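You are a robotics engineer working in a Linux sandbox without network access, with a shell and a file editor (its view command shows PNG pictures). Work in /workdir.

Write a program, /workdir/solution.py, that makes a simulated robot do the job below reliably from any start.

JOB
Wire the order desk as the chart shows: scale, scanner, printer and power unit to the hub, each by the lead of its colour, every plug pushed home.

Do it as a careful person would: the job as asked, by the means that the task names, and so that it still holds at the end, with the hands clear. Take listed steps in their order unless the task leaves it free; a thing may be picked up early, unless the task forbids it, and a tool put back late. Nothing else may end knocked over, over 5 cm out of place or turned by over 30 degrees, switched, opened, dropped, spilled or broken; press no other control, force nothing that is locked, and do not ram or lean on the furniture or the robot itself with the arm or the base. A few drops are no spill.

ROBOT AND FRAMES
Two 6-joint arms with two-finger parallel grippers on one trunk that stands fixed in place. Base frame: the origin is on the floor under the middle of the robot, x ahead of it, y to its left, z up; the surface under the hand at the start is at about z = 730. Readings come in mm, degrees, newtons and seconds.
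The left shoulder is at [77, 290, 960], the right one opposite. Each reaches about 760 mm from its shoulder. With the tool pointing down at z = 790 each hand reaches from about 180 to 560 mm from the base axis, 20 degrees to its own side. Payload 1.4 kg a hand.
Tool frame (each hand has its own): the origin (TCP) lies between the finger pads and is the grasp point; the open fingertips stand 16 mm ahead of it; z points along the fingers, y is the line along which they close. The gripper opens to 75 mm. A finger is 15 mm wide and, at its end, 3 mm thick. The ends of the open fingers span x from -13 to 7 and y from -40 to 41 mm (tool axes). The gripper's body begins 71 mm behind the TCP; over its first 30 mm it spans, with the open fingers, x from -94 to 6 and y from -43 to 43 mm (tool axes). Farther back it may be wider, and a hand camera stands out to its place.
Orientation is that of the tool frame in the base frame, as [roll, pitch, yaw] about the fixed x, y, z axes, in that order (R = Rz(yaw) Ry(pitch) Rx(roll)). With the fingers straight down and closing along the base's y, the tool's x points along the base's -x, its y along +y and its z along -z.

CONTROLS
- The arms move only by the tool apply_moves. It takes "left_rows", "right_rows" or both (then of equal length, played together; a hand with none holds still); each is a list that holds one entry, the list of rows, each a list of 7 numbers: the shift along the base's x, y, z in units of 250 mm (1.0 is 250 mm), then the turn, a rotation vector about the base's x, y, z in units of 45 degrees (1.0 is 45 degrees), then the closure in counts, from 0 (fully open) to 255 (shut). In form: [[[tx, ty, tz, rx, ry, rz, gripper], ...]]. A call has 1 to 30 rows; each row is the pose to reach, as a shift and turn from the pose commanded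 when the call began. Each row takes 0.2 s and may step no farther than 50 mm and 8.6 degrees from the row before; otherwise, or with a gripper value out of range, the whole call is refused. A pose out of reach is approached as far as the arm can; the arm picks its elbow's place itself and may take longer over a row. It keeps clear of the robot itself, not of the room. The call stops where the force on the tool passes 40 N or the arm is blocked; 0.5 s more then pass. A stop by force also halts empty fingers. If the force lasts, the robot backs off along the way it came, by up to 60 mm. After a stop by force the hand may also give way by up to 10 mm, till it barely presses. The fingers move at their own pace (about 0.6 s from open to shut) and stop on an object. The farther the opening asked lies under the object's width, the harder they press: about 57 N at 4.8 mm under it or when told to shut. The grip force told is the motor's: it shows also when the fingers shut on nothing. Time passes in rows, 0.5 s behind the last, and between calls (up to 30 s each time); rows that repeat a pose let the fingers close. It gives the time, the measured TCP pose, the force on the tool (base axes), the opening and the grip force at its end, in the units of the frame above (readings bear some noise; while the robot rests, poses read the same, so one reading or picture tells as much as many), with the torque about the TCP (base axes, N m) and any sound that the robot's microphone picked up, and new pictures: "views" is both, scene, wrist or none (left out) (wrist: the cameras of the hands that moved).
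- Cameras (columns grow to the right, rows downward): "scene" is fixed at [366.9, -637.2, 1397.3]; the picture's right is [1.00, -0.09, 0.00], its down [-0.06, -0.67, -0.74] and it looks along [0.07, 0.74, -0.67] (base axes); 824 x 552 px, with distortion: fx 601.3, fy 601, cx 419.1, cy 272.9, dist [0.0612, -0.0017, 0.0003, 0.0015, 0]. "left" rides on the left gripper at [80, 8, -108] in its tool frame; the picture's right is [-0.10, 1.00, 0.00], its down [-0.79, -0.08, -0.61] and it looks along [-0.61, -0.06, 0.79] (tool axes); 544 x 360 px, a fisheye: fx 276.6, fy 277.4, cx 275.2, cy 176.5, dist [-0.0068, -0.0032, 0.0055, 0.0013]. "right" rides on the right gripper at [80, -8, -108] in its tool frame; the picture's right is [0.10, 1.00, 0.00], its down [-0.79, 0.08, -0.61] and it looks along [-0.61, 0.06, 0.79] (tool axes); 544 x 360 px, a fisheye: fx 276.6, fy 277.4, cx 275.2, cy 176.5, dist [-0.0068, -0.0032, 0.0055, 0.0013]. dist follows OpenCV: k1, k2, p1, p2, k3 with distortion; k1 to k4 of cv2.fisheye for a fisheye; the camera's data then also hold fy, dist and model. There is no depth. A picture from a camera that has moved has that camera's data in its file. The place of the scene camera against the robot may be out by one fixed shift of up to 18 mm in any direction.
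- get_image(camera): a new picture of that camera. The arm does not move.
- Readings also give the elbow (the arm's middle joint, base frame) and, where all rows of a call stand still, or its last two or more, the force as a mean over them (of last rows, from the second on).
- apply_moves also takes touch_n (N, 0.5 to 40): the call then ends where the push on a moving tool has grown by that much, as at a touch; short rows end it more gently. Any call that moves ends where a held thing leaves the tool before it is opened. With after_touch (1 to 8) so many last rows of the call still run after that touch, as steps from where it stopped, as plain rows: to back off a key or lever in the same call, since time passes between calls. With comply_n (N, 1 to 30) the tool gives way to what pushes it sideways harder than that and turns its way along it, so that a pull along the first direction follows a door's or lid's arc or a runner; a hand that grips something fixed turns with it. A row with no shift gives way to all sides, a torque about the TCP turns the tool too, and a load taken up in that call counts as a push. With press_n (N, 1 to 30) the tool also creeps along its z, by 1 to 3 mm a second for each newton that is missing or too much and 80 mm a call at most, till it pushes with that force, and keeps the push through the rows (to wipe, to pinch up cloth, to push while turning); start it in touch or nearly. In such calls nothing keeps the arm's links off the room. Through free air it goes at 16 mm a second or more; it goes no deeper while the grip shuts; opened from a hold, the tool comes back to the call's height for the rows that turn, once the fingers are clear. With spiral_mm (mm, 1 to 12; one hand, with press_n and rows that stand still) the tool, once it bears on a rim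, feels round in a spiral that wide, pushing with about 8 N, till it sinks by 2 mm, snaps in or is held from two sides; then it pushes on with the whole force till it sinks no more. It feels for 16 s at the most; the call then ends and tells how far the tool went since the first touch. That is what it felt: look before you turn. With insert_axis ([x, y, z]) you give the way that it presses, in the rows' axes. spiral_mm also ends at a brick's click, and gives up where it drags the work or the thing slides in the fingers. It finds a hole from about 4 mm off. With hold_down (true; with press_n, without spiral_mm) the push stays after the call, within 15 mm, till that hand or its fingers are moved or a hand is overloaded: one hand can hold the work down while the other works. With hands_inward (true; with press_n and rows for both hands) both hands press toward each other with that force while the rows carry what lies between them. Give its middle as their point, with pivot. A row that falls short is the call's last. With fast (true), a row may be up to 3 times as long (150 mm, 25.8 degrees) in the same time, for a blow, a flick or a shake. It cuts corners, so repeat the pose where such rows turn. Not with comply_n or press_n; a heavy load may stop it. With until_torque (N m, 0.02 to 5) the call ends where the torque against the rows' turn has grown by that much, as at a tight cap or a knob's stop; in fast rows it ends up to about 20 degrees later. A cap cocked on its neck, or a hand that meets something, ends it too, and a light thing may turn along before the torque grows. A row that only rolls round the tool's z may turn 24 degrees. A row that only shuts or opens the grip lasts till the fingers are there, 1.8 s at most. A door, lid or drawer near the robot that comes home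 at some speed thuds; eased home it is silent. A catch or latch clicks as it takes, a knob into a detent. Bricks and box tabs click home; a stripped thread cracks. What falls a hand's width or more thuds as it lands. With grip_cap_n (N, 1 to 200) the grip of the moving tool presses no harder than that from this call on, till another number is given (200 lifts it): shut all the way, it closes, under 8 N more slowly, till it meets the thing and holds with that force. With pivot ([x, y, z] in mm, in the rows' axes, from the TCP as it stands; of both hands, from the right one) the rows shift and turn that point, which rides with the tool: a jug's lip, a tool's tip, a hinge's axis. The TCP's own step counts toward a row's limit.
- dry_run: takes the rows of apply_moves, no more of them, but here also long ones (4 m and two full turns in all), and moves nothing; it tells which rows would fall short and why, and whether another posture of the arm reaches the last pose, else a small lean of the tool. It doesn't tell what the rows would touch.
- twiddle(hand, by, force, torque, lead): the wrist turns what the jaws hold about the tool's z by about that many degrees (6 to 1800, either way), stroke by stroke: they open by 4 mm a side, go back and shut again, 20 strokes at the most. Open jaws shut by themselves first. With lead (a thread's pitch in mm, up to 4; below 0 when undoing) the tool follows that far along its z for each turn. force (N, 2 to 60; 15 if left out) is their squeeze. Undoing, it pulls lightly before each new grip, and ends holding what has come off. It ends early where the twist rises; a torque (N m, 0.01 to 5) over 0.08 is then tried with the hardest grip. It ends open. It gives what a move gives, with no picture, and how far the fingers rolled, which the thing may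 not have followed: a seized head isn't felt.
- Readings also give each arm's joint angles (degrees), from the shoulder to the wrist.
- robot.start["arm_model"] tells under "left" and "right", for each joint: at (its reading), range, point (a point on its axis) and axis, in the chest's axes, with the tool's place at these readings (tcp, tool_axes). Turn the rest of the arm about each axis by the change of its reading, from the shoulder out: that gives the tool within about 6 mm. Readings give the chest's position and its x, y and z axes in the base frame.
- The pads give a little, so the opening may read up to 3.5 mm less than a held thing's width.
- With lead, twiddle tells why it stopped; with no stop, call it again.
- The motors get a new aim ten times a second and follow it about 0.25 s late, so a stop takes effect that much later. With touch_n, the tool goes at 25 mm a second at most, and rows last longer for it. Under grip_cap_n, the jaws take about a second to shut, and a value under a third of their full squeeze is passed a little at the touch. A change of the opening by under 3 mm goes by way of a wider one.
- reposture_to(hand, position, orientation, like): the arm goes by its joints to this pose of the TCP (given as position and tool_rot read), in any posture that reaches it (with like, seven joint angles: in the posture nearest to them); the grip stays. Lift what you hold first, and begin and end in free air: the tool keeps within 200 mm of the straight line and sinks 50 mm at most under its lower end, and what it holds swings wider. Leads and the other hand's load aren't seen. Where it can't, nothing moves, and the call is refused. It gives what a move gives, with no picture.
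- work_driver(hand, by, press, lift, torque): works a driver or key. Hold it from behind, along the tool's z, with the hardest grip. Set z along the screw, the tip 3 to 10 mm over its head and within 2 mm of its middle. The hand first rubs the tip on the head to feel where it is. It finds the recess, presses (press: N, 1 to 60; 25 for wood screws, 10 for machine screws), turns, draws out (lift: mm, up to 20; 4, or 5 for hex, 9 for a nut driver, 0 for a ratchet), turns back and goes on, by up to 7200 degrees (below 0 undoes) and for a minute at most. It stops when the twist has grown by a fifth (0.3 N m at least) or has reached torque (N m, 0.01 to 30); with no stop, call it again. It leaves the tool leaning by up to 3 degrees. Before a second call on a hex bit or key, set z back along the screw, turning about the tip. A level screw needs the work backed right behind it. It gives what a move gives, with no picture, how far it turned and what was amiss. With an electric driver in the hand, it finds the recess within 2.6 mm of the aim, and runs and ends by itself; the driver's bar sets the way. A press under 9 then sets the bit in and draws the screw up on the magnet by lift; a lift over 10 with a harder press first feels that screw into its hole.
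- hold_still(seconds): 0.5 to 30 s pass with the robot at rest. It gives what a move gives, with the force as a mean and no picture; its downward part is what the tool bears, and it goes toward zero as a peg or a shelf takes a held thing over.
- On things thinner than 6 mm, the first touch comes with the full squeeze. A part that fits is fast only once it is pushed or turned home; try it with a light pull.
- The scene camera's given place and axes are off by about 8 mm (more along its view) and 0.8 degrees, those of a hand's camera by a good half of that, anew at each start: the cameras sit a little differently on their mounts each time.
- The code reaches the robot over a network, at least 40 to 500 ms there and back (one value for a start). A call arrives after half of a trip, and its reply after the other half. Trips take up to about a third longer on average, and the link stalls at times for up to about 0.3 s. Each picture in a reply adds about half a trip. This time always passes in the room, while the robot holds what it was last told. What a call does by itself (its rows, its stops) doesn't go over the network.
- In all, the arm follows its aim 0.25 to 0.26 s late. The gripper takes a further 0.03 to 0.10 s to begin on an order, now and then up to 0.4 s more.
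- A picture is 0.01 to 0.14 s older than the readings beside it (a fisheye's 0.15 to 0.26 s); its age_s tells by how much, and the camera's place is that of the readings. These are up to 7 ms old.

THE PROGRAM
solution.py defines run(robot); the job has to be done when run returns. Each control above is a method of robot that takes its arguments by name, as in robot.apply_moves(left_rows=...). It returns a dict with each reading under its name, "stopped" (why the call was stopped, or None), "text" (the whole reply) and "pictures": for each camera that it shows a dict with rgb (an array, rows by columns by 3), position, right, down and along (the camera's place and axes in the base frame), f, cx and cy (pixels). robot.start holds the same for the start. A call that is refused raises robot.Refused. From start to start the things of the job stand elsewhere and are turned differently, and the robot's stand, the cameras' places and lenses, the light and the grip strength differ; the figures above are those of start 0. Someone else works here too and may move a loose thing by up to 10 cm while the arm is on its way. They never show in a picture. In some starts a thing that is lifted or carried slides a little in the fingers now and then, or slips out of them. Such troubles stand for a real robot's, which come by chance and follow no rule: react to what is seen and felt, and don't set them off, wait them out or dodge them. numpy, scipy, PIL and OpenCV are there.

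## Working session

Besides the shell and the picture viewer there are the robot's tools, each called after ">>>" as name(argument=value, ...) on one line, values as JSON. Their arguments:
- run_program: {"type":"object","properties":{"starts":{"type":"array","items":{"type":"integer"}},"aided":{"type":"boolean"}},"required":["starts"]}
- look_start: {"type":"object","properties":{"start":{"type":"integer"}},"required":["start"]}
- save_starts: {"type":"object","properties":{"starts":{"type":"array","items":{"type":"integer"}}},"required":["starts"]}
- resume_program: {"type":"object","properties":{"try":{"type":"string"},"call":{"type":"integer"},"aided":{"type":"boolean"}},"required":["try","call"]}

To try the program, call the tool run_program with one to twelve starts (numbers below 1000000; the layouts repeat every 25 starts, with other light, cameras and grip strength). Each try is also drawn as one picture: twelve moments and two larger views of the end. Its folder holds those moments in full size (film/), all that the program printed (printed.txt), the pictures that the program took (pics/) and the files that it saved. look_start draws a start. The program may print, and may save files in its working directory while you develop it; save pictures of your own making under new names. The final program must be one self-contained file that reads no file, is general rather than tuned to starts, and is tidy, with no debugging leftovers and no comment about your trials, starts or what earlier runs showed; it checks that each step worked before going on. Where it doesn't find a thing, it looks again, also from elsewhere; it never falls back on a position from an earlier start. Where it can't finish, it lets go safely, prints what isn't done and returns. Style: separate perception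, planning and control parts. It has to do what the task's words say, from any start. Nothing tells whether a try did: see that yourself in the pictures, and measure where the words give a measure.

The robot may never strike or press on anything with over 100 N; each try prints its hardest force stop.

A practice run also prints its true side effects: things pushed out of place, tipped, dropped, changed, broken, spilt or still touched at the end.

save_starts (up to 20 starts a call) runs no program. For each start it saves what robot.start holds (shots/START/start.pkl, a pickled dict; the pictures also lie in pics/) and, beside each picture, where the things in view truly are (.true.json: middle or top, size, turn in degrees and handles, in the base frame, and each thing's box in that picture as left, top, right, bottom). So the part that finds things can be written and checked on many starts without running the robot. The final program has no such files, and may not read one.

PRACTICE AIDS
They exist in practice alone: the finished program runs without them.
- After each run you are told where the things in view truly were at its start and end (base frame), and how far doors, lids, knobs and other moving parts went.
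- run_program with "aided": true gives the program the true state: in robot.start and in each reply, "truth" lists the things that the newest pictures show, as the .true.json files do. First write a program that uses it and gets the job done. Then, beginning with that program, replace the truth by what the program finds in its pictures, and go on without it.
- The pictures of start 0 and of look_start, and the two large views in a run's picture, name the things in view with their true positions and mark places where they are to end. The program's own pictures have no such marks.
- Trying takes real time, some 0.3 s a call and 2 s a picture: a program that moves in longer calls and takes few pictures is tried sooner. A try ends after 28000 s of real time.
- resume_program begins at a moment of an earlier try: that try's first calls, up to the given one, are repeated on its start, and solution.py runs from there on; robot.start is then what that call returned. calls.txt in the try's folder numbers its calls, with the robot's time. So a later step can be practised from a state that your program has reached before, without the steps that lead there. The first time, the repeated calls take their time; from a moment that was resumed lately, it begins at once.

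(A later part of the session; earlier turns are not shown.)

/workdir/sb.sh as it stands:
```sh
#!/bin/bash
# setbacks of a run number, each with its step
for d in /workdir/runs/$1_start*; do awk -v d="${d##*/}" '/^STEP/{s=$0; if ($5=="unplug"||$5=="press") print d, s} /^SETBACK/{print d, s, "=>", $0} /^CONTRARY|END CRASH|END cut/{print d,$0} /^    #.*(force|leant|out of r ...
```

>>> run_program(starts=[41,43,44,45,46,47,48,49,25,29,35,39], aided=true)

```text
start 41: the program ran to its end; ended at 418 s after 294 calls; force stops 0; side effects: none; picture: runs/024_start41/film.png
truly, at the start (base frame, mm): red lead middle [268.0, 39.0, 733.0]; red plug middle [350.0, 89.0, 736.0], turned -81.0 degrees; red plug middle [359.0, 17.0, 735.0], turned -81.0 degrees; yellow lead middle [301.0, 231.0, 732.0]; yellow plug middle [395.0, 323.0, 734.0], turned -88.0 degrees; yellow plug middle [402.0, 147.0, 735.0], turned -88.0 degrees; blue lead middle [247.0, -259.0, 732.0]; blue plug middle [357.0, -334.0, 736.0], turned -83.0 degrees; blue plug middle [335.0, -159.0, 736.0], turned -83.0 degrees; white lead middle [353.0, -52.0, 733.0]; white plug middle [436.0, -95.0, 736.0], turned -95.0 degrees; white plug middle [442.0, -23.0, 736.0], turned -95.0 degrees; slip printer middle [547.0, -264.0, 794.0], turned -95.0 degrees; postal scale middle [549.0, 296.0, 768.0], turned -84.0 degrees
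truly, at the end (base frame, mm): red lead middle [385.0, 104.0, 757.0]; red plug middle [473.0, 141.0, 770.0], turned -90.0 degrees; red plug middle [470.0, 68.0, 770.0], turned -89.0 degrees; yellow lead middle [369.0, 116.0, 749.0]; yellow plug middle [451.0, 221.0, 770.0], turned -84.0 degrees; yellow plug middle [471.0, 23.0, 770.0], turned -90.0 degrees; blue lead middle [364.0, -112.0, 749.0]; blue plug middle [449.0, -212.0, 770.0], turned -95.0 degrees; blue plug middle [472.0, -23.0, 770.0], turned -90.0 degrees; white lead middle [385.0, -105.0, 758.0]; white plug middle [471.0, -141.0, 770.0], turned -90.0 degrees; white plug middle [471.0, -69.0, 770.0], turned -90.0 degrees; slip printer middle [548.0, -264.0, 794.0], turned -95.0 degrees; postal scale middle [549.0, 296.0, 768.0], turned -84.0 degrees
2 setbacks; All eight plugs are home.

start 43: the program ran to its end; ended at 398 s after 275 calls; force stops 0; side effects: none; picture: runs/024_start43/film.png
truly, at the start (base frame, mm): red lead middle [395.0, 8.0, 733.0]; red plug middle [462.0, 76.0, 736.0], turned -66.0 degrees; red plug middle [489.0, 9.0, 735.0], turned -66.0 degrees; yellow lead middle [339.0, 250.0, 732.0]; yellow plug middle [464.0, 290.0, 734.0], turned -114.0 degrees; yellow plug middle [393.0, 129.0, 735.0], turned -114.0 degrees; blue lead middle [280.0, -219.0, 733.0]; blue plug middle [393.0, -289.0, 736.0], turned -80.0 degrees; blue plug middle [364.0, -114.0, 736.0], turned -80.0 degrees; white lead middle [380.0, -101.0, 733.0]; white plug middle [463.0, -145.0, 736.0], turned -95.0 degrees; white plug middle [470.0, -74.0, 736.0], turned -95.0 degrees; slip printer middle [607.0, -342.0, 794.0], turned -108.0 degrees; postal scale middle [623.0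, 238.0, 768.0], turned -86.0 degrees
truly, at the end (base frame, mm): red lead middle [435.0, 55.0, 759.0]; red plug middle [523.0, 91.0, 770.0], turned -90.0 degrees; red plug middle [521.0, 19.0, 770.0], turned -90.0 degrees; yellow lead middle [428.0, 68.0, 749.0]; yellow plug middle [522.0, 166.0, 770.0], turned -86.0 degrees; yellow plug middle [520.0, -27.0, 770.0], turned -90.0 degrees; blue lead middle [427.0, -161.0, 749.0]; blue plug middle [523.0, -269.0, 770.0], turned -108.0 degrees; blue plug middle [522.0, -73.0, 770.0], turned -90.0 degrees; white lead middle [435.0, -155.0, 759.0]; white plug middle [521.0, -191.0, 770.0], turned -90.0 degrees; white plug middle [521.0, -119.0, 770.0], turned -91.0 degrees; slip printer middle [607.0, -342.0, 794.0], turned -108.0 degrees; postal scale middle [623.0, 238.0, 768.0], turned -86.0 degrees
0 setbacks; All eight plugs are home.

start 44: the program ran to its end; ended at 434 s after 266 calls; force stops 0; side effects: none; picture: runs/024_start44/film.png
truly, at the start (base frame, mm): red lead middle [282.0, 23.0, 733.0]; red plug middle [362.0, 76.0, 736.0], turned -78.0 degrees; red plug middle [374.0, 6.0, 735.0], turned -78.0 degrees; yellow lead middle [298.0, 214.0, 732.0]; yellow plug middle [383.0, 314.0, 734.0], turned -83.0 degrees; yellow plug middle [406.0, 140.0, 735.0], turned -83.0 degrees; blue lead middle [325.0, -303.0, 732.0]; blue plug middle [432.0, -382.0, 736.0], turned -85.0 degrees; blue plug middle [417.0, -207.0, 736.0], turned -85.0 degrees; white lead middle [363.0, -108.0, 733.0]; white plug middle [448.0, -148.0, 736.0], turned -93.0 degrees; white plug middle [451.0, -77.0, 736.0], turned -93.0 degrees; slip printer middle [573.0, -330.0, 794.0], turned -97.0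 degrees; postal scale middle [557.0, 242.0, 768.0], turned -87.0 degrees
truly, at the end (base frame, mm): red lead middle [385.0, 55.0, 758.0]; red plug middle [473.0, 91.0, 770.0], turned -90.0 degrees; red plug middle [470.0, 19.0, 770.0], turned -90.0 degrees; yellow lead middle [371.0, 70.0, 749.0]; yellow plug middle [455.0, 173.0, 770.0], turned -87.0 degrees; yellow plug middle [470.0, -27.0, 770.0], turned -90.0 degrees; blue lead middle [379.0, -170.0, 748.0]; blue plug middle [477.0, -273.0, 770.0], turned -97.0 degrees; blue plug middle [472.0, -73.0, 770.0], turned -90.0 degrees; white lead middle [385.0, -154.0, 759.0]; white plug middle [471.0, -191.0, 770.0], turned -90.0 degrees; white plug middle [471.0, -119.0, 770.0], turned -90.0 degrees; postal scale middle [557.0, 242.0, 768.0], turned -87.0 degrees; slip printer middle [573.0, -330.0, 794.0], turned -97.0 degrees
1 setbacks; All eight plugs are home.

start 45: the program ran to its end; ended at 871 s after 540 calls; force stops 0; side effects: none; picture: runs/024_start45/film.png
truly, at the start (base frame, mm): red lead middle [345.0, 21.0, 733.0]; red plug middle [440.0, 11.0, 736.0], turned -118.0 degrees; red plug middle [405.0, -51.0, 735.0], turned -117.0 degrees; yellow lead middle [366.0, 164.0, 732.0]; yellow plug middle [460.0, 256.0, 734.0], turned -88.0 degrees; yellow plug middle [468.0, 80.0, 735.0], turned -88.0 degrees; blue lead middle [333.0, -287.0, 734.0]; blue plug middle [389.0, -409.0, 736.0], turned -114.0 degrees; blue plug middle [460.0, -248.0, 736.0], turned -114.0 degrees; white lead middle [340.0, -201.0, 733.0]; white plug middle [433.0, -192.0, 737.0], turned -63.0 degrees; white plug middle [400.0, -128.0, 736.0], turned -61.0 degrees; slip printer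 middle [640.0, -358.0, 794.0], turned -87.0 degrees; postal scale middle [623.0, 192.0, 768.0], turned -81.0 degrees
truly, at the end (base frame, mm): red lead middle [436.0, 10.0, 754.0]; red plug middle [523.0, 41.0, 770.0], turned -90.0 degrees; red plug middle [520.0, -31.0, 770.0], turned -91.0 degrees; yellow lead middle [430.0, 15.0, 749.0]; yellow plug middle [528.0, 112.0, 770.0], turned -82.0 degrees; yellow plug middle [520.0, -77.0, 770.0], turned -90.0 degrees; blue lead middle [433.0, -229.0, 761.0]; blue plug middle [536.0, -318.0, 770.0], turned -87.0 degrees; blue plug middle [522.0, -123.0, 770.0], turned -90.0 degrees; white lead middle [390.0, -241.0, 749.0]; white plug middle [407.0, -191.0, 741.0], turned 2.0 degrees; white plug middle [476.0, -216.0, 741.0], turned -89.0 degrees; postal scale middle [623.0, 192.0, 768.0], turned -81.0 degrees; slip printer middle [640.0, -358.0, 794.0], turned -87.0 degrees
35 setbacks; Not done: the white lead's plug in the hub. Not done: the white lead's plug in the power.

start 46: the program ran to its end; ended at 487 s after 357 calls; force stops 0; side effects: none; picture: runs/024_start46/film.png
truly, at the start (base frame, mm): red lead middle [321.0, 79.0, 733.0]; red plug middle [402.0, 131.0, 736.0], turned -79.0 degrees; red plug middle [413.0, 60.0, 735.0], turned -79.0 degrees; yellow lead middle [354.0, 257.0, 732.0]; yellow plug middle [433.0, 362.0, 734.0], turned -79.0 degrees; yellow plug middle [468.0, 190.0, 735.0], turned -79.0 degrees; blue lead middle [319.0, -220.0, 732.0]; blue plug middle [447.0, -256.0, 736.0], turned -64.0 degrees; blue plug middle [371.0, -98.0, 736.0], turned -64.0 degrees; white lead middle [382.0, -8.0, 733.0]; white plug middle [467.0, -48.0, 736.0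], turned -93.0 degrees; white plug middle [470.0, 23.0, 736.0], turned -93.0 degrees; postal scale middle [646.0, 332.0, 768.0], turned -85.0 degrees; slip printer middle [626.0, -204.0, 794.0], turned -86.0 degrees
truly, at the end (base frame, mm): red lead middle [437.0, 153.0, 753.0]; red plug middle [523.0, 190.0, 770.0], turned -89.0 degrees; red plug middle [521.0, 119.0, 770.0], turned -90.0 degrees; yellow lead middle [444.0, 180.0, 755.0]; yellow plug middle [551.0, 277.0, 770.0], turned -91.0 degrees; yellow plug middle [521.0, 73.0, 770.0], turned -90.0 degrees; blue lead middle [427.0, -73.0, 749.0]; blue plug middle [521.0, -167.0, 770.0], turned -86.0 degrees; blue plug middle [522.0, 27.0, 770.0], turned -89.0 degrees; white lead middle [435.0, -55.0, 759.0]; white plug middle [521.0, -91.0, 770.0], turned -90.0 degrees; white plug middle [521.0, -19.0, 770.0], turned -90.0 degrees; slip printer middle [626.0, -204.0, 794.0], turned -86.0 degrees; postal scale middle [658.0, 340.0, 768.0], turned -91.0 degrees
3 setbacks; All eight plugs are home.

start 47: the program ran to its end; ended at 390 s after 248 calls; force stops 0; side effects: none; picture: runs/024_start47/film.png
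truly, at the start (base frame, mm): red lead middle [333.0, 58.0, 733.0]; red plug middle [428.0, 46.0, 736.0], turned -119.0 degrees; red plug middle [391.0, -15.0, 735.0], turned -119.0 degrees; yellow lead middle [254.0, 195.0, 732.0]; yellow plug middle [339.0, 295.0, 734.0], turned -83.0 degrees; yellow plug middle [363.0, 120.0, 735.0], turned -83.0 degrees; blue lead middle [300.0, -328.0, 732.0]; blue plug middle [427.0, -369.0, 736.0], turned -67.0 degrees; blue plug middle [357.0, -207.0, 736.0], turned -67.0 degrees; white lead middle [279.0, -89.0, 733.0]; white plug middle [351.0, -149.0, 736.0], turned -108.0 degrees; white plug middle [373.0, -81.0, 736.0], turned -108.0 degrees; slip printer middle [573.0, -329.0, 794.0], turned -97.0 degrees; postal scale middle [579.0, 231.0, 768.0], turned -94.0 degrees
truly, at the end (base frame, mm): red lead middle [387.0, 55.0, 754.0]; red plug middle [473.0, 91.0, 770.0], turned -90.0 degrees; red plug middle [470.0, 18.0, 770.0], turned -89.0 degrees; yellow lead middle [375.0, 73.0, 751.0]; yellow plug middle [469.0, 175.0, 770.0], turned -94.0 degrees; yellow plug middle [471.0, -27.0, 770.0], turned -90.0 degrees; blue lead middle [380.0, -168.0, 748.0]; blue plug middle [478.0, -270.0, 770.0], turned -97.0 degrees; blue plug middle [472.0, -73.0, 770.0], turned -90.0 degrees; white lead middle [385.0, -155.0, 759.0]; white plug middle [471.0, -191.0, 770.0], turned -90.0 degrees; white plug middle [471.0, -119.0, 770.0], turned -90.0 degrees; slip printer middle [574.0, -328.0, 794.0], turned -98.0 degrees; postal scale middle [579.0, 231.0, 768.0], turned -94.0 degrees
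0 setbacks; All eight plugs are home.

start 48: the program ran to its end; ended at 1030 s after 754 calls; force stops 0; side effects: none; picture: runs/024_start48/film.png
truly, at the start (base frame, mm): red lead middle [311.0, 50.0, 734.0]; red plug middle [339.0, 142.0, 736.0], turned -42.0 degrees; red plug middle [411.0, 76.0, 735.0], turned -55.0 degrees; yellow lead middle [320.0, 302.0, 732.0]; yellow plug middle [414.0, 393.0, 734.0], turned -88.0 degrees; yellow plug middle [421.0, 217.0, 735.0], turned -88.0 degrees; blue lead middle [299.0, -177.0, 732.0]; blue plug middle [390.0, -275.0, 736.0], turned -96.0 degrees; blue plug middle [408.0, -100.0, 736.0], turned -96.0 degrees; white lead middle [313.0, 31.0, 734.0]; white plug middle [365.0, -42.0, 736.0], turned -119.0 degrees; white plug middle [409.0, 15.0, 737.0], turned -118.0 degrees; slip printer middle [574.0, -227.0, 794.0], turned -109.0 degrees; postal scale middle [563.0, 340.0, 768.0], turned -85.0 degrees
truly, at the end (base frame, mm): red lead middle [401.0, 119.0, 757.0]; red plug middle [473.0, 191.0, 770.0], turned -89.0 degrees; red plug middle [470.0, 118.0, 770.0], turned -88.0 degrees; yellow lead middle [327.0, 188.0, 743.0]; yellow plug middle [463.0, 268.0, 769.0], turned -85.0 degrees; yellow plug middle [343.0, 75.0, 735.0], turned -115.0 degrees; blue lead middle [357.0, -76.0, 742.0]; blue plug middle [492.0, -152.0, 770.0], turned -109.0 degrees; blue plug middle [417.0, 7.0, 737.0], turned -90.0 degrees; white lead middle [396.0, -1.0, 747.0]; white plug middle [471.0, -91.0, 770.0], turned -91.0 degrees; white plug middle [464.0, 51.0, 741.0], turned -111.0 degrees; slip printer middle [575.0, -227.0, 794.0], turned -109.0 degrees; postal scale middle [563.0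, 340.0, 768.0], turned -85.0 degrees; wiring chart middle [811.0, 50.0, 868.0], turned -90.0 degrees
10 setbacks; CUT

start 49: the program ran to its end; ended at 845 s after 499 calls; force stops 0; side effects: none; picture: runs/024_start49/film.png
truly, at the start (base frame, mm): red lead middle [327.0, 183.0, 733.0]; red plug middle [418.0, 213.0, 736.0], turned -93.0 degrees; red plug middle [412.0, 142.0, 735.0], turned -93.0 degrees; yellow lead middle [351.0, 388.0, 732.0]; yellow plug middle [474.0, 433.0, 734.0], turned -112.0 degrees; yellow plug middle [409.0, 269.0, 735.0], turned -112.0 degrees; blue lead middle [331.0, -138.0, 732.0]; blue plug middle [410.0, -246.0, 736.0], turned -103.0 degrees; blue plug middle [448.0, -74.0, 736.0], turned -103.0 degrees; white lead middle [399.0, 98.0, 733.0]; white plug middle [466.0, 41.0, 736.0], turned -116.0 degrees; white plug middle [498.0, 105.0, 736.0], turned -116.0 degrees; slip printer middle [620.0, -153.0, 794.0], turned -89.0 degrees; postal scale middle [653.0, 368.0, 768.0], turned -102.0 degrees
truly, at the end (base frame, mm): red lead middle [435.0, 205.0, 758.0]; red plug middle [523.0, 241.0, 770.0], turned -90.0 degrees; red plug middle [520.0, 169.0, 770.0], turned -90.0 degrees; yellow lead middle [439.0, 233.0, 751.0]; yellow plug middle [538.0, 325.0, 770.0], turned -101.0 degrees; yellow plug middle [520.0, 123.0, 770.0], turned -90.0 degrees; blue lead middle [424.0, -14.0, 751.0]; blue plug middle [521.0, -107.0, 770.0], turned -90.0 degrees; blue plug middle [521.0, 78.0, 769.0], turned -92.0 degrees; white lead middle [427.0, 45.0, 745.0]; white plug middle [491.0, 15.0, 736.0], turned -102.0 degrees; white plug middle [521.0, 31.0, 770.0], turned -91.0 degrees; slip printer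 middle [623.0, -152.0, 794.0], turned -90.0 degrees; postal scale middle [654.0, 367.0, 768.0], turned -101.0 degrees
3 setbacks; Not sure: one plug may not be fully home.

start 25: the program ran to its end; ended at 544 s after 351 calls; force stops 1, the hardest at 40 N; side effects: none; picture: runs/024_start25/film.png
truly, at the start (base frame, mm): red lead middle [350.0, 150.0, 733.0]; red plug middle [445.0, 164.0, 736.0], turned -104.0 degrees; red plug middle [426.0, 95.0, 735.0], turned -103.0 degrees; yellow lead middle [396.0, 335.0, 732.0]; yellow plug middle [500.0, 415.0, 734.0], turned -95.0 degrees; yellow plug middle [486.0, 239.0, 735.0], turned -95.0 degrees; blue lead middle [348.0, -180.0, 732.0]; blue plug middle [433.0, -283.0, 736.0], turned -99.0 degrees; blue plug middle [462.0, -109.0, 736.0], turned -99.0 degrees; white lead middle [397.0, 35.0, 733.0]; white plug middle [477.0, -14.0, 736.0], turned -99.0 degrees; white plug middle [489.0, 56.0, 736.0], turned -100.0 degrees; slip printer middle [635.0, -228.0, 794.0], turned -97.0 degrees
truly, at the end (base frame, mm): red lead middle [435.0, 154.0, 757.0]; red plug middle [523.0, 191.0, 770.0], turned -90.0 degrees; red plug middle [520.0, 119.0, 769.0], turned -90.0 degrees; yellow lead middle [458.0, 178.0, 748.0]; yellow plug middle [576.0, 276.0, 770.0], turned -82.0 degrees; yellow plug middle [521.0, 73.0, 770.0], turned -90.0 degrees; blue lead middle [435.0, -71.0, 748.0]; blue plug middle [538.0, -172.0, 770.0], turned -97.0 degrees; blue plug middle [522.0, 27.0, 770.0], turned -90.0 degrees; white lead middle [435.0, -55.0, 758.0]; white plug middle [521.0, -91.0, 770.0], turned -90.0 degrees; white plug middle [521.0, -19.0, 769.0], turned -90.0 degrees; slip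 printer middle [635.0, -228.0, 794.0], turned -97.0 degrees; postal scale middle [672.0, 354.0, 768.0], turned -82.0 degrees
3 setbacks; All eight plugs are home.

start 29: the program ran to its end; ended at 387 s after 265 calls; force stops 0; side effects: none; picture: runs/024_start29/film.png
truly, at the start (base frame, mm): red lead middle [337.0, 201.0, 733.0]; red plug middle [432.0, 208.0, 736.0], turned -108.0 degrees; red plug middle [408.0, 140.0, 735.0], turned -108.0 degrees; yellow lead middle [350.0, 362.0, 732.0]; yellow plug middle [442.0, 455.0, 734.0], turned -87.0 degrees; yellow plug middle [452.0, 279.0, 735.0], turned -87.0 degrees; blue lead middle [262.0, -57.0, 732.0]; blue plug middle [366.0, -140.0, 736.0], turned -87.0 degrees; blue plug middle [358.0, 36.0, 736.0], turned -87.0 degrees; white lead middle [401.0, -8.0, 733.0]; white plug middle [492.0, -30.0, 736.0], turned -82.0 degrees; white plug middle [482.0, 41.0, 736.0], turned -82.0 degrees; postal scale middle [622.0, 407.0, 768.0], turned -61.0 degrees
truly, at the end (base frame, mm): red lead middle [435.0, 204.0, 757.0]; red plug middle [523.0, 241.0, 770.0], turned -89.0 degrees; red plug middle [520.0, 169.0, 770.0], turned -90.0 degrees; yellow lead middle [449.0, 223.0, 748.0]; yellow plug middle [559.0, 333.0, 770.0], turned -70.0 degrees; yellow plug middle [521.0, 123.0, 770.0], turned -90.0 degrees; blue lead middle [451.0, -18.0, 749.0]; blue plug middle [570.0, -115.0, 770.0], turned -105.0 degrees; blue plug middle [523.0, 77.0, 770.0], turned -90.0 degrees; white lead middle [435.0, -5.0, 760.0]; white plug middle [521.0, -41.0, 770.0], turned -91.0 degrees; white plug middle [521.0, 31.0, 770.0], turned -90.0 degrees; postal scale middle [638.0, 428.0,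 768.0], turned -71.0 degrees; slip printer middle [657.0, -185.0, 794.0], turned -106.0 degrees
0 setbacks; All eight plugs are home.

start 35: the program ran to its end; ended at 403 s after 253 calls; force stops 0; side effects: none; picture: runs/024_start35/film.png
truly, at the start (base frame, mm): red lead middle [383.0, -57.0, 733.0]; red plug middle [459.0, 2.0, 736.0], turned -74.0 degrees; red plug middle [475.0, -68.0, 735.0], turned -74.0 degrees; yellow lead middle [367.0, 139.0, 732.0]; yellow plug middle [414.0, 261.0, 734.0], turned -63.0 degrees; yellow plug middle [494.0, 104.0, 735.0], turned -63.0 degrees; blue lead middle [384.0, -329.0, 732.0]; blue plug middle [476.0, -426.0, 736.0], turned -95.0 degrees; blue plug middle [492.0, -250.0, 736.0], turned -95.0 degrees; white lead middle [359.0, -125.0, 734.0]; white plug middle [445.0, -178.0, 736.0], turned -105.0 degrees; white plug middle [445.0, -90.0, 737.0], turned -89.0 degrees; slip printer middle [613.0, -369.0, 794.0], turned -92.0 degrees; postal scale middle [638.0, 196.0, 768.0], turned -81.0 degrees
truly, at the end (base frame, mm): red lead middle [435.0, 5.0, 757.0]; red plug middle [523.0, 41.0, 770.0], turned -90.0 degrees; red plug middle [520.0, -31.0, 769.0], turned -89.0 degrees; yellow lead middle [439.0, 18.0, 749.0]; yellow plug middle [543.0, 117.0, 770.0], turned -81.0 degrees; yellow plug middle [520.0, -77.0, 770.0], turned -90.0 degrees; blue lead middle [422.0, -224.0, 752.0]; blue plug middle [512.0, -322.0, 770.0], turned -92.0 degrees; blue plug middle [522.0, -123.0, 770.0], turned -90.0 degrees; white lead middle [436.0, -201.0, 755.0]; white plug middle [521.0, -241.0, 770.0], turned -90.0 degrees; white plug middle [521.0, -169.0, 770.0], turned -90.0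 degrees; slip printer middle [613.0, -369.0, 794.0], turned -92.0 degrees; postal scale middle [638.0, 196.0, 768.0], turned -81.0 degrees
0 setbacks; All eight plugs are home.

start 39: the program ran to its end; ended at 449 s after 318 calls; force stops 0; side effects: none; picture: runs/024_start39/film.png
truly, at the start (base frame, mm): red lead middle [301.0, 50.0, 733.0]; red plug middle [392.0, 80.0, 736.0], turned -94.0 degrees; red plug middle [385.0, 8.0, 735.0], turned -94.0 degrees; yellow lead middle [283.0, 213.0, 732.0]; yellow plug middle [369.0, 312.0, 734.0], turned -83.0 degrees; yellow plug middle [390.0, 137.0, 735.0], turned -83.0 degrees; blue lead middle [305.0, -254.0, 732.0]; blue plug middle [374.0, -368.0, 736.0], turned -108.0 degrees; blue plug middle [428.0, -200.0, 736.0], turned -108.0 degrees; white lead middle [321.0, -110.0, 733.0]; white plug middle [415.0, -113.0, 736.0], turned -70.0 degrees; white plug middle [390.0, -46.0, 736.0], turned -70.0 degrees; slip printer middle [554.0, -330.0, 794.0], turned -99.0 degrees; postal scale middle [557.0, 223.0, 768.0], turned -91.0 degrees
truly, at the end (base frame, mm): red lead middle [385.0, 54.0, 758.0]; red plug middle [473.0, 91.0, 770.0], turned -90.0 degrees; red plug middle [470.0, 19.0, 770.0], turned -90.0 degrees; yellow lead middle [368.0, 65.0, 749.0]; yellow plug middle [451.0, 160.0, 770.0], turned -91.0 degrees; yellow plug middle [471.0, -27.0, 770.0], turned -90.0 degrees; blue lead middle [370.0, -164.0, 748.0]; blue plug middle [459.0, -271.0, 770.0], turned -99.0 degrees; blue plug middle [472.0, -73.0, 770.0], turned -90.0 degrees; white lead middle [385.0, -154.0, 757.0]; white plug middle [471.0, -191.0, 770.0], turned -90.0 degrees; white plug middle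 [471.0, -119.0, 770.0], turned -90.0 degrees; slip printer middle [554.0, -330.0, 794.0], turned -99.0 degrees; postal scale middle [557.0, 222.0, 768.0], turned -91.0 degrees
0 setbacks; All eight plugs are home.
```

```bash
cd /workdir && for s in 45 48 49; do d=runs/024_start$s; echo == $s; grep -E "^(STEP|SETBACK|CONTRARY|END)|leant|pop'\]" $d/log.txt | sed -E 's/ real=[0-9]+//; s/cost //; s/\[ *([-0-9]+)\. +([-0-9]+)\. +[0-9]+\.\]/(\1,\2)/g; s/^STEP //' | cut -c1-110 | head -48; done
```

```text
== 45
#13 t=20 plug r/hub left tilt 46  3.9 (406,-47) yaw -28  cc (0, 0.1)
#41 t=65 plug r/sca left tilt 50  3.0 (474,36) yaw 12  cc (0.0, 0.0)
#70 t=109 plug w/hub right tilt 42  3.6 (400,-124) yaw 28  cc (0.0, 0.0)
#99 t=156 plug y/hub right tilt 42  2.6 (471,83) yaw 2  cc (0.0, 0.3)
#136 t=217 plug y/sca left tilt 50  1.9 (459,218) yaw 55  cc (0.0, 0.0)
#166 t=266 plug b/pri right tilt 42  2.1 (384,-405) yaw -25  cc (0.0, 0.0)
#195 t=311 plug b/hub right tilt 42  5.6 (459,-246) yaw -34  cc (0.0, 5.7)
#221 t=348 unplug r/hub left tilt 46  8.6 (522,-29) yaw -1 SPOT (418,-88) cc None
    #231 t=363 l 4 [449.0, -41.6, 764.3] F [-0.7, -0.6, 0.3] gap 15.8 ['heard: pop']
#244 t=382 unplug w/hub right tilt 42  10.4 (519,-167) yaw -1 SPOT (477,-207) cc None
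    #255 t=399 r 4 [444.4, -169.2, 754.0] F [-1.0, 0.3, 1.0] gap 10.4 ['heard: pop']
#270 t=421 plug r/hub left tilt 46  5.1 (416,-91) yaw -42  cc (0.9, 0.0)
#295 t=459 plug w/pow right tilt 42  4.9 (474,-201) yaw -6  cc (0.0, 2.8)
SETBACK the plug has slid in the fingers
#323 t=496 move w/pow right tilt 35  10.2 (471,-234) yaw -29 SPOT (497,-259) cc (0.0, 4.3)
SETBACK the plug is not where it was seen
#336 t=516 plug w/pow right tilt 42  9.9 (471,-234) yaw -28  cc (0.0, 4.1)
SETBACK the plug is not where it was seen
#349 t=537 move w/hub right tilt 35  10.7 (412,-195) yaw 71 SPOT (498,-167) cc (0.3, 4.7)
SETBACK the plug is not where it was seen
#356 t=551 plug w/pow right tilt 42  8.4 (476,-216) yaw 24  cc (0.0, 0.0)
SETBACK the plug is not where it was seen
#362 t=560 move w/pow right tilt 35  14.2 (476,-209) yaw -11 SPOT (477,-259) cc (0.0, 4.9)
SETBACK the plug is not where it was seen
#368 t=569 plug w/pow right tilt 50  15.4 (476,-209) yaw -11  cc (0.0, 4.2)
SETBACK the plug is not where it was seen
#374 t=578 move w/pow right tilt 35  16.5 (475,-209) yaw -11 SPOT (477,-259) cc (0.0, 4.7)
SETBACK the plug is not where it was seen
#380 t=587 plug w/pow right tilt 50  17.5 (476,-209) yaw -9  cc (0.0, 4.0)
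SETBACK the plug is not where it was seen
#386 t=596 move w/pow right tilt 35  19.4 (476,-209) yaw -11 SPOT (477,-259) cc (0.0, 5.0)
SETBACK the plug is not where it was seen
#392 t=604 plug w/pow right tilt 50  19.9 (475,-209) yaw -11  cc (0.0, 3.8)
SETBACK the plug is not where it was seen
#398 t=614 plug w/hub right tilt 42  16.2 (410,-186) yaw 84  cc (0.4, 11.2)
SETBACK the plug is not where it was seen
#404 t=626 move w/hub right tilt 35  20.1 (410,-187) yaw 85 SPOT (498,-167) cc (0.5, 11.1)
SETBACK the plug is not where it was seen
#410 t=638 move w/pow right tilt 35  21.6 (476,-209) yaw -12 SPOT (477,-259) cc (0.0, 4.7)
SETBACK the plug is not where it was seen
#416 t=647 plug w/pow right tilt 42  18.4 (476,-216) yaw 25  cc (0.0, 0.0)
SETBACK the plug is not where it was seen
#422 t=656 move w/hub right tilt 35  22.9 (409,-187) yaw 84 SPOT (498,-167) cc (0.5, 11.4)
SETBACK the plug is not where it was seen
#428 t=669 move w/pow right tilt 35  23.9 (476,-209) yaw -11 SPOT (477,-259) cc (0.0, 4.6)
SETBACK the plug is not where it was seen
#434 t=678 move w/hub right tilt 35  25.0 (410,-187) yaw 84 SPOT (498,-167) cc (0.5, 11.0)
SETBACK the plug is not where it was seen
== 48
#12 t=15 plug r/hub left tilt 46  6.6 (411,80) yaw 35  cc (0, 0.0)
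#42 t=57 move b/hub left tilt 35  6.8 (407,-98) yaw -7 SPOT (368,49) cc (0.0, 0.0)
#66 t=93 plug b/pri right tilt 42  3.8 (368,-212) yaw -36  cc (0.0, 0.0)
#93 t=128 plug y/hub left tilt 42  3.5 (422,220) yaw 3  cc (0.0, 0.0)
#128 t=176 plug y/sca left tilt 42  4.4 (409,357) yaw 52  cc (0.0, 0.0)
#156 t=215 plug w/pow right tilt 42  5.5 (368,-38) yaw -52  cc (0.0, 0.0)
#184 t=253 move r/sca right tilt 35  18.8 (344,215) yaw 71 SPOT (429,173) cc (0.6, 0.3)
SETBACK the fingers do not hold the plug
#200 t=277 move b/hub right tilt 35  19.7 (396,29) yaw 20 SPOT (368,-51) cc (0.3, 0.0)
#222 t=303 move b/hub left tilt 35  21.8 (355,-50) yaw 0 SPOT (368,-51) cc (0.0, 0.0)
#244 t=333 move b/hub right tilt 35  22.8 (358,-47) yaw 2 SPOT (368,-51) cc (0.1, 0.0)
#266 t=358 move b/hub left tilt 35  25.3 (355,-49) yaw 2 SPOT (368,-51) cc (0.0, 0.0)
#288 t=387 move b/hub right tilt 35  26.3 (356,-51) yaw 0 SPOT (368,-51) cc (0.0, 0.0)
#309 t=412 plug b/hub left tilt 42  26.5 (355,-53) yaw -1  cc (0.0, 0.0)
#344 t=464 move r/sca right tilt 35  37.1 (346,187) yaw 81 SPOT (429,173) cc (0.3, 4.6)
#366 t=496 plug r/sca left tilt 50  31.0 (414,167) yaw 27  cc (0.2, 5.5)
SETBACK the plug has slid in the fingers
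#396 t=532 move r/sca left tilt 20  44.3 (383,205) yaw 21 SPOT (429,193) cc (0.0, 5.4)
#418 t=558 move r/sca left tilt 35  41.1 (419,191) yaw 13 SPOT (449,193) cc (0.0, 0.0)
#440 t=584 plug r/sca left tilt 50  42.2 (427,188) yaw 9  cc (0.0, 0.0)
#475 t=627 unplug y/hub left tilt 42  7.0 (471,75) yaw 0 SPOT (368,75) cc None
    #486 t=643 l 4 [412.8, 75.3, 762.6] F [1.1, -1.1, 0.8] gap 15.8 ['heard: pop']
#498 t=658 unplug b/hub left tilt 42  7.2 (471,29) yaw 0 SPOT (428,9) cc None
    #509 t=675 l 4 [403.6, 25.7, 761.7] F [-0.1, 0.2, -0.2] gap 13.9 ['heard: pop']
#521 t=691 plug w/hub right tilt 50 SKEW 15 6.8 (470,50) yaw -50  cc (1.1, 1.5)
SETBACK the plug is out of reach
#530 t=706 plug w/hub left tilt 50 SKEW 15 8.2 (469,50) yaw -49  cc (1.1, 1.6)
SETBACK the plug is out of reach
#538 t=721 plug w/hub right tilt 50 SKEW 15 10.3 (469,50) yaw -50  cc (1.1, 1.6)
SETBACK the plug is out of reach
#547 t=736 move y/hub left tilt 35  5.4 (346,77) yaw -25 SPOT (368,75) cc (0.0, 0.0)
#569 t=765 plug w/hub left tilt 50 SKEW 25 12.2 (471,51) yaw -54  cc (1.0, 1.7)
SETBACK the plug is not where it was seen
#577 t=779 move y/hub right tilt 20  18.5 (340,80) yaw -26 SPOT (368,75) cc (0.0, 0.0)
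#600 t=808 plug w/hub right tilt 50 SKEW 15 13.2 (469,52) yaw -49  cc (1.1, 1.9)
SETBACK the plug is not where it was seen
#609 t=823 plug w/hub left tilt 50 SKEW 15 14.5 (469,52) yaw -49  cc (1.1, 1.5)
SETBACK the plug is not where it was seen
#617 t=837 plug w/hub right tilt 50 SKEW 15 16.5 (469,52) yaw -49  cc (1.1, 1.5)
SETBACK the plug is not where it was seen
#626 t=852 plug w/hub left tilt 50 SKEW 15 18.1 (469,52) yaw -50  cc (1.1, 1.5)
SETBACK the plug is out of reach
#634 t=866 plug b/hub left tilt 42  19.5 (418,12) yaw -1  cc (0.1, 0.0)
#662 t=904 unplug b/hub right tilt 42  10.4 (471,29) yaw -0 SPOT (428,9) cc None
    #672 t=917 r 4 [401.8, 48.8, 777.5] F [0.8, 0.9, 0.0] gap 13.9 ['heard: pop']
#685 t=935 move y/hub left tilt 35  20.7 (343,79) yaw -27 SPOT (368,75) cc (0.0, 0.0)
#707 t=964 plug b/hub left tilt 42  20.7 (419,10) yaw -2  cc (0.1, 0.0)
#736 t=1004 unplug b/hub left tilt 42  13.4 (471,29) yaw 0 SPOT (428,9) cc None
== 49
#12 t=19 plug y/sca left tilt 42  2.7 (477,432) yaw -23  cc (0, 0.0)
#39 t=60 plug w/pow right tilt 42  2.5 (466,39) yaw -27  cc (0.0, 0.0)
#76 t=121 plug w/hub right tilt 42  1.9 (475,82) yaw 29  cc (0.0, 0.0)
#106 t=167 plug r/hub left tilt 46  2.3 (413,140) yaw -5  cc (0.0, 0.0)
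#132 t=206 plug r/sca left tilt 50  1.8 (453,247) yaw 28  cc (0.0, 0.0)
#163 t=256 plug y/hub left tilt 42  2.0 (409,265) yaw -6  cc (0.1, 0.0)
#199 t=317 plug b/hub left tilt 42  3.4 (447,-75) yaw -12  cc (0.2, 1.8)
SETBACK the fingers do not get down to the plug
#212 t=342 move b/pri right tilt 35  4.1 (408,-247) yaw -14 SPOT (452,-132) cc (0.0, 0.0)
#232 t=368 plug b/pri right tilt 42  3.5 (437,-133) yaw 9  cc (0.0, 0.0)
#261 t=410 move b/hub left tilt 20  8.9 (447,-69) yaw -49 SPOT (458,76) cc (0.9, 3.9)
    #275 t=432 l 5 [449.7, 93.8, 754.2] F [1.7, -3.5, 3.9] gap 13.8 ['heard: pop']
#281 t=443 press b/pri right tilt 42  0.0 (515,-111) yaw 1  cc None
#295 t=468 press w/pow right tilt 42  0.0 (520,-43) yaw -0  cc None
SETBACK the plug is not seen in its socket
#299 t=474 press w/hub right tilt 42  0.0 (520,29) yaw -0  cc None
#313 t=498 press y/hub left tilt 42  0.0 (521,121) yaw -0  cc None
#329 t=529 press r/hub left tilt 46  0.0 (521,167) yaw -0  cc None
#345 t=560 press r/sca left tilt 50  0.0 (520,239) yaw -0  cc None
#361 t=589 press y/sca left tilt 42  0.0 (539,324) yaw -12  cc None
#374 t=614 plug b/hub right tilt 42  3.3 (431,93) yaw 23  cc (0.0, 2.2)
SETBACK the plug sits badly in the fingers
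#389 t=634 plug b/hub left tilt 42  5.8 (429,77) yaw 19  cc (0.0, 2.7)
END t=841 {'snap': 8, 'pop': 1} []
```

```bash
cd /workdir && ./sb.sh 024 | grep -vE "^(45|48|49) "
```

```text
25 #31 gap 0.0 ['stopped in row 8 (left hand): the force on the tool passed its limit at 40 N (the readings are from after the stop); the commanded pose is n
25 #233 t=370 plug b/pri right tilt 42  2.8 (419,-232) yaw -15  cc (0.0, 0.0) => the plug has slid in the fingers
25 #279 t=438 plug b/hub left tilt 42  4.8 (438,-32) yaw -4  cc (2.2, 3.1) => the plug sits badly in the fingers
25 #299 t=470 plug b/hub right tilt 42  0.7 (447,29) yaw 20  cc (0.0, 0.0) => the plug has slid in the fingers
41 #17 t=23 plug r/hub left tilt 46  2.5 (361,20) yaw 8  cc (0, 0.0) => the plug has slid in the fingers
41 #214 t=304 plug y/hub left tilt 42  7.1 (407,148) yaw 7  cc (0.0, 7.6) => the fingers do not hold the plug
44 #215 t=358 plug w/pow right tilt 42  -0.4 (449,-160) yaw 12  cc (0.0, 0.0) => the plug sits badly in the fingers
46 #167 t=234 plug b/pri right tilt 42  0.2 (445,-241) yaw -44  cc (0.0, 0.0) => the plug has slid in the fingers
46 #188 t=260 plug b/pri right tilt 42  2.1 (465,-168) yaw -12  cc (0.0, 0.0) => the plug has slid in the fingers
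46 #278 t=379 plug y/hub left tilt 42  7.8 (470,189) yaw 15  cc (0.0, 8.2) => the fingers do not get down to the plug
```

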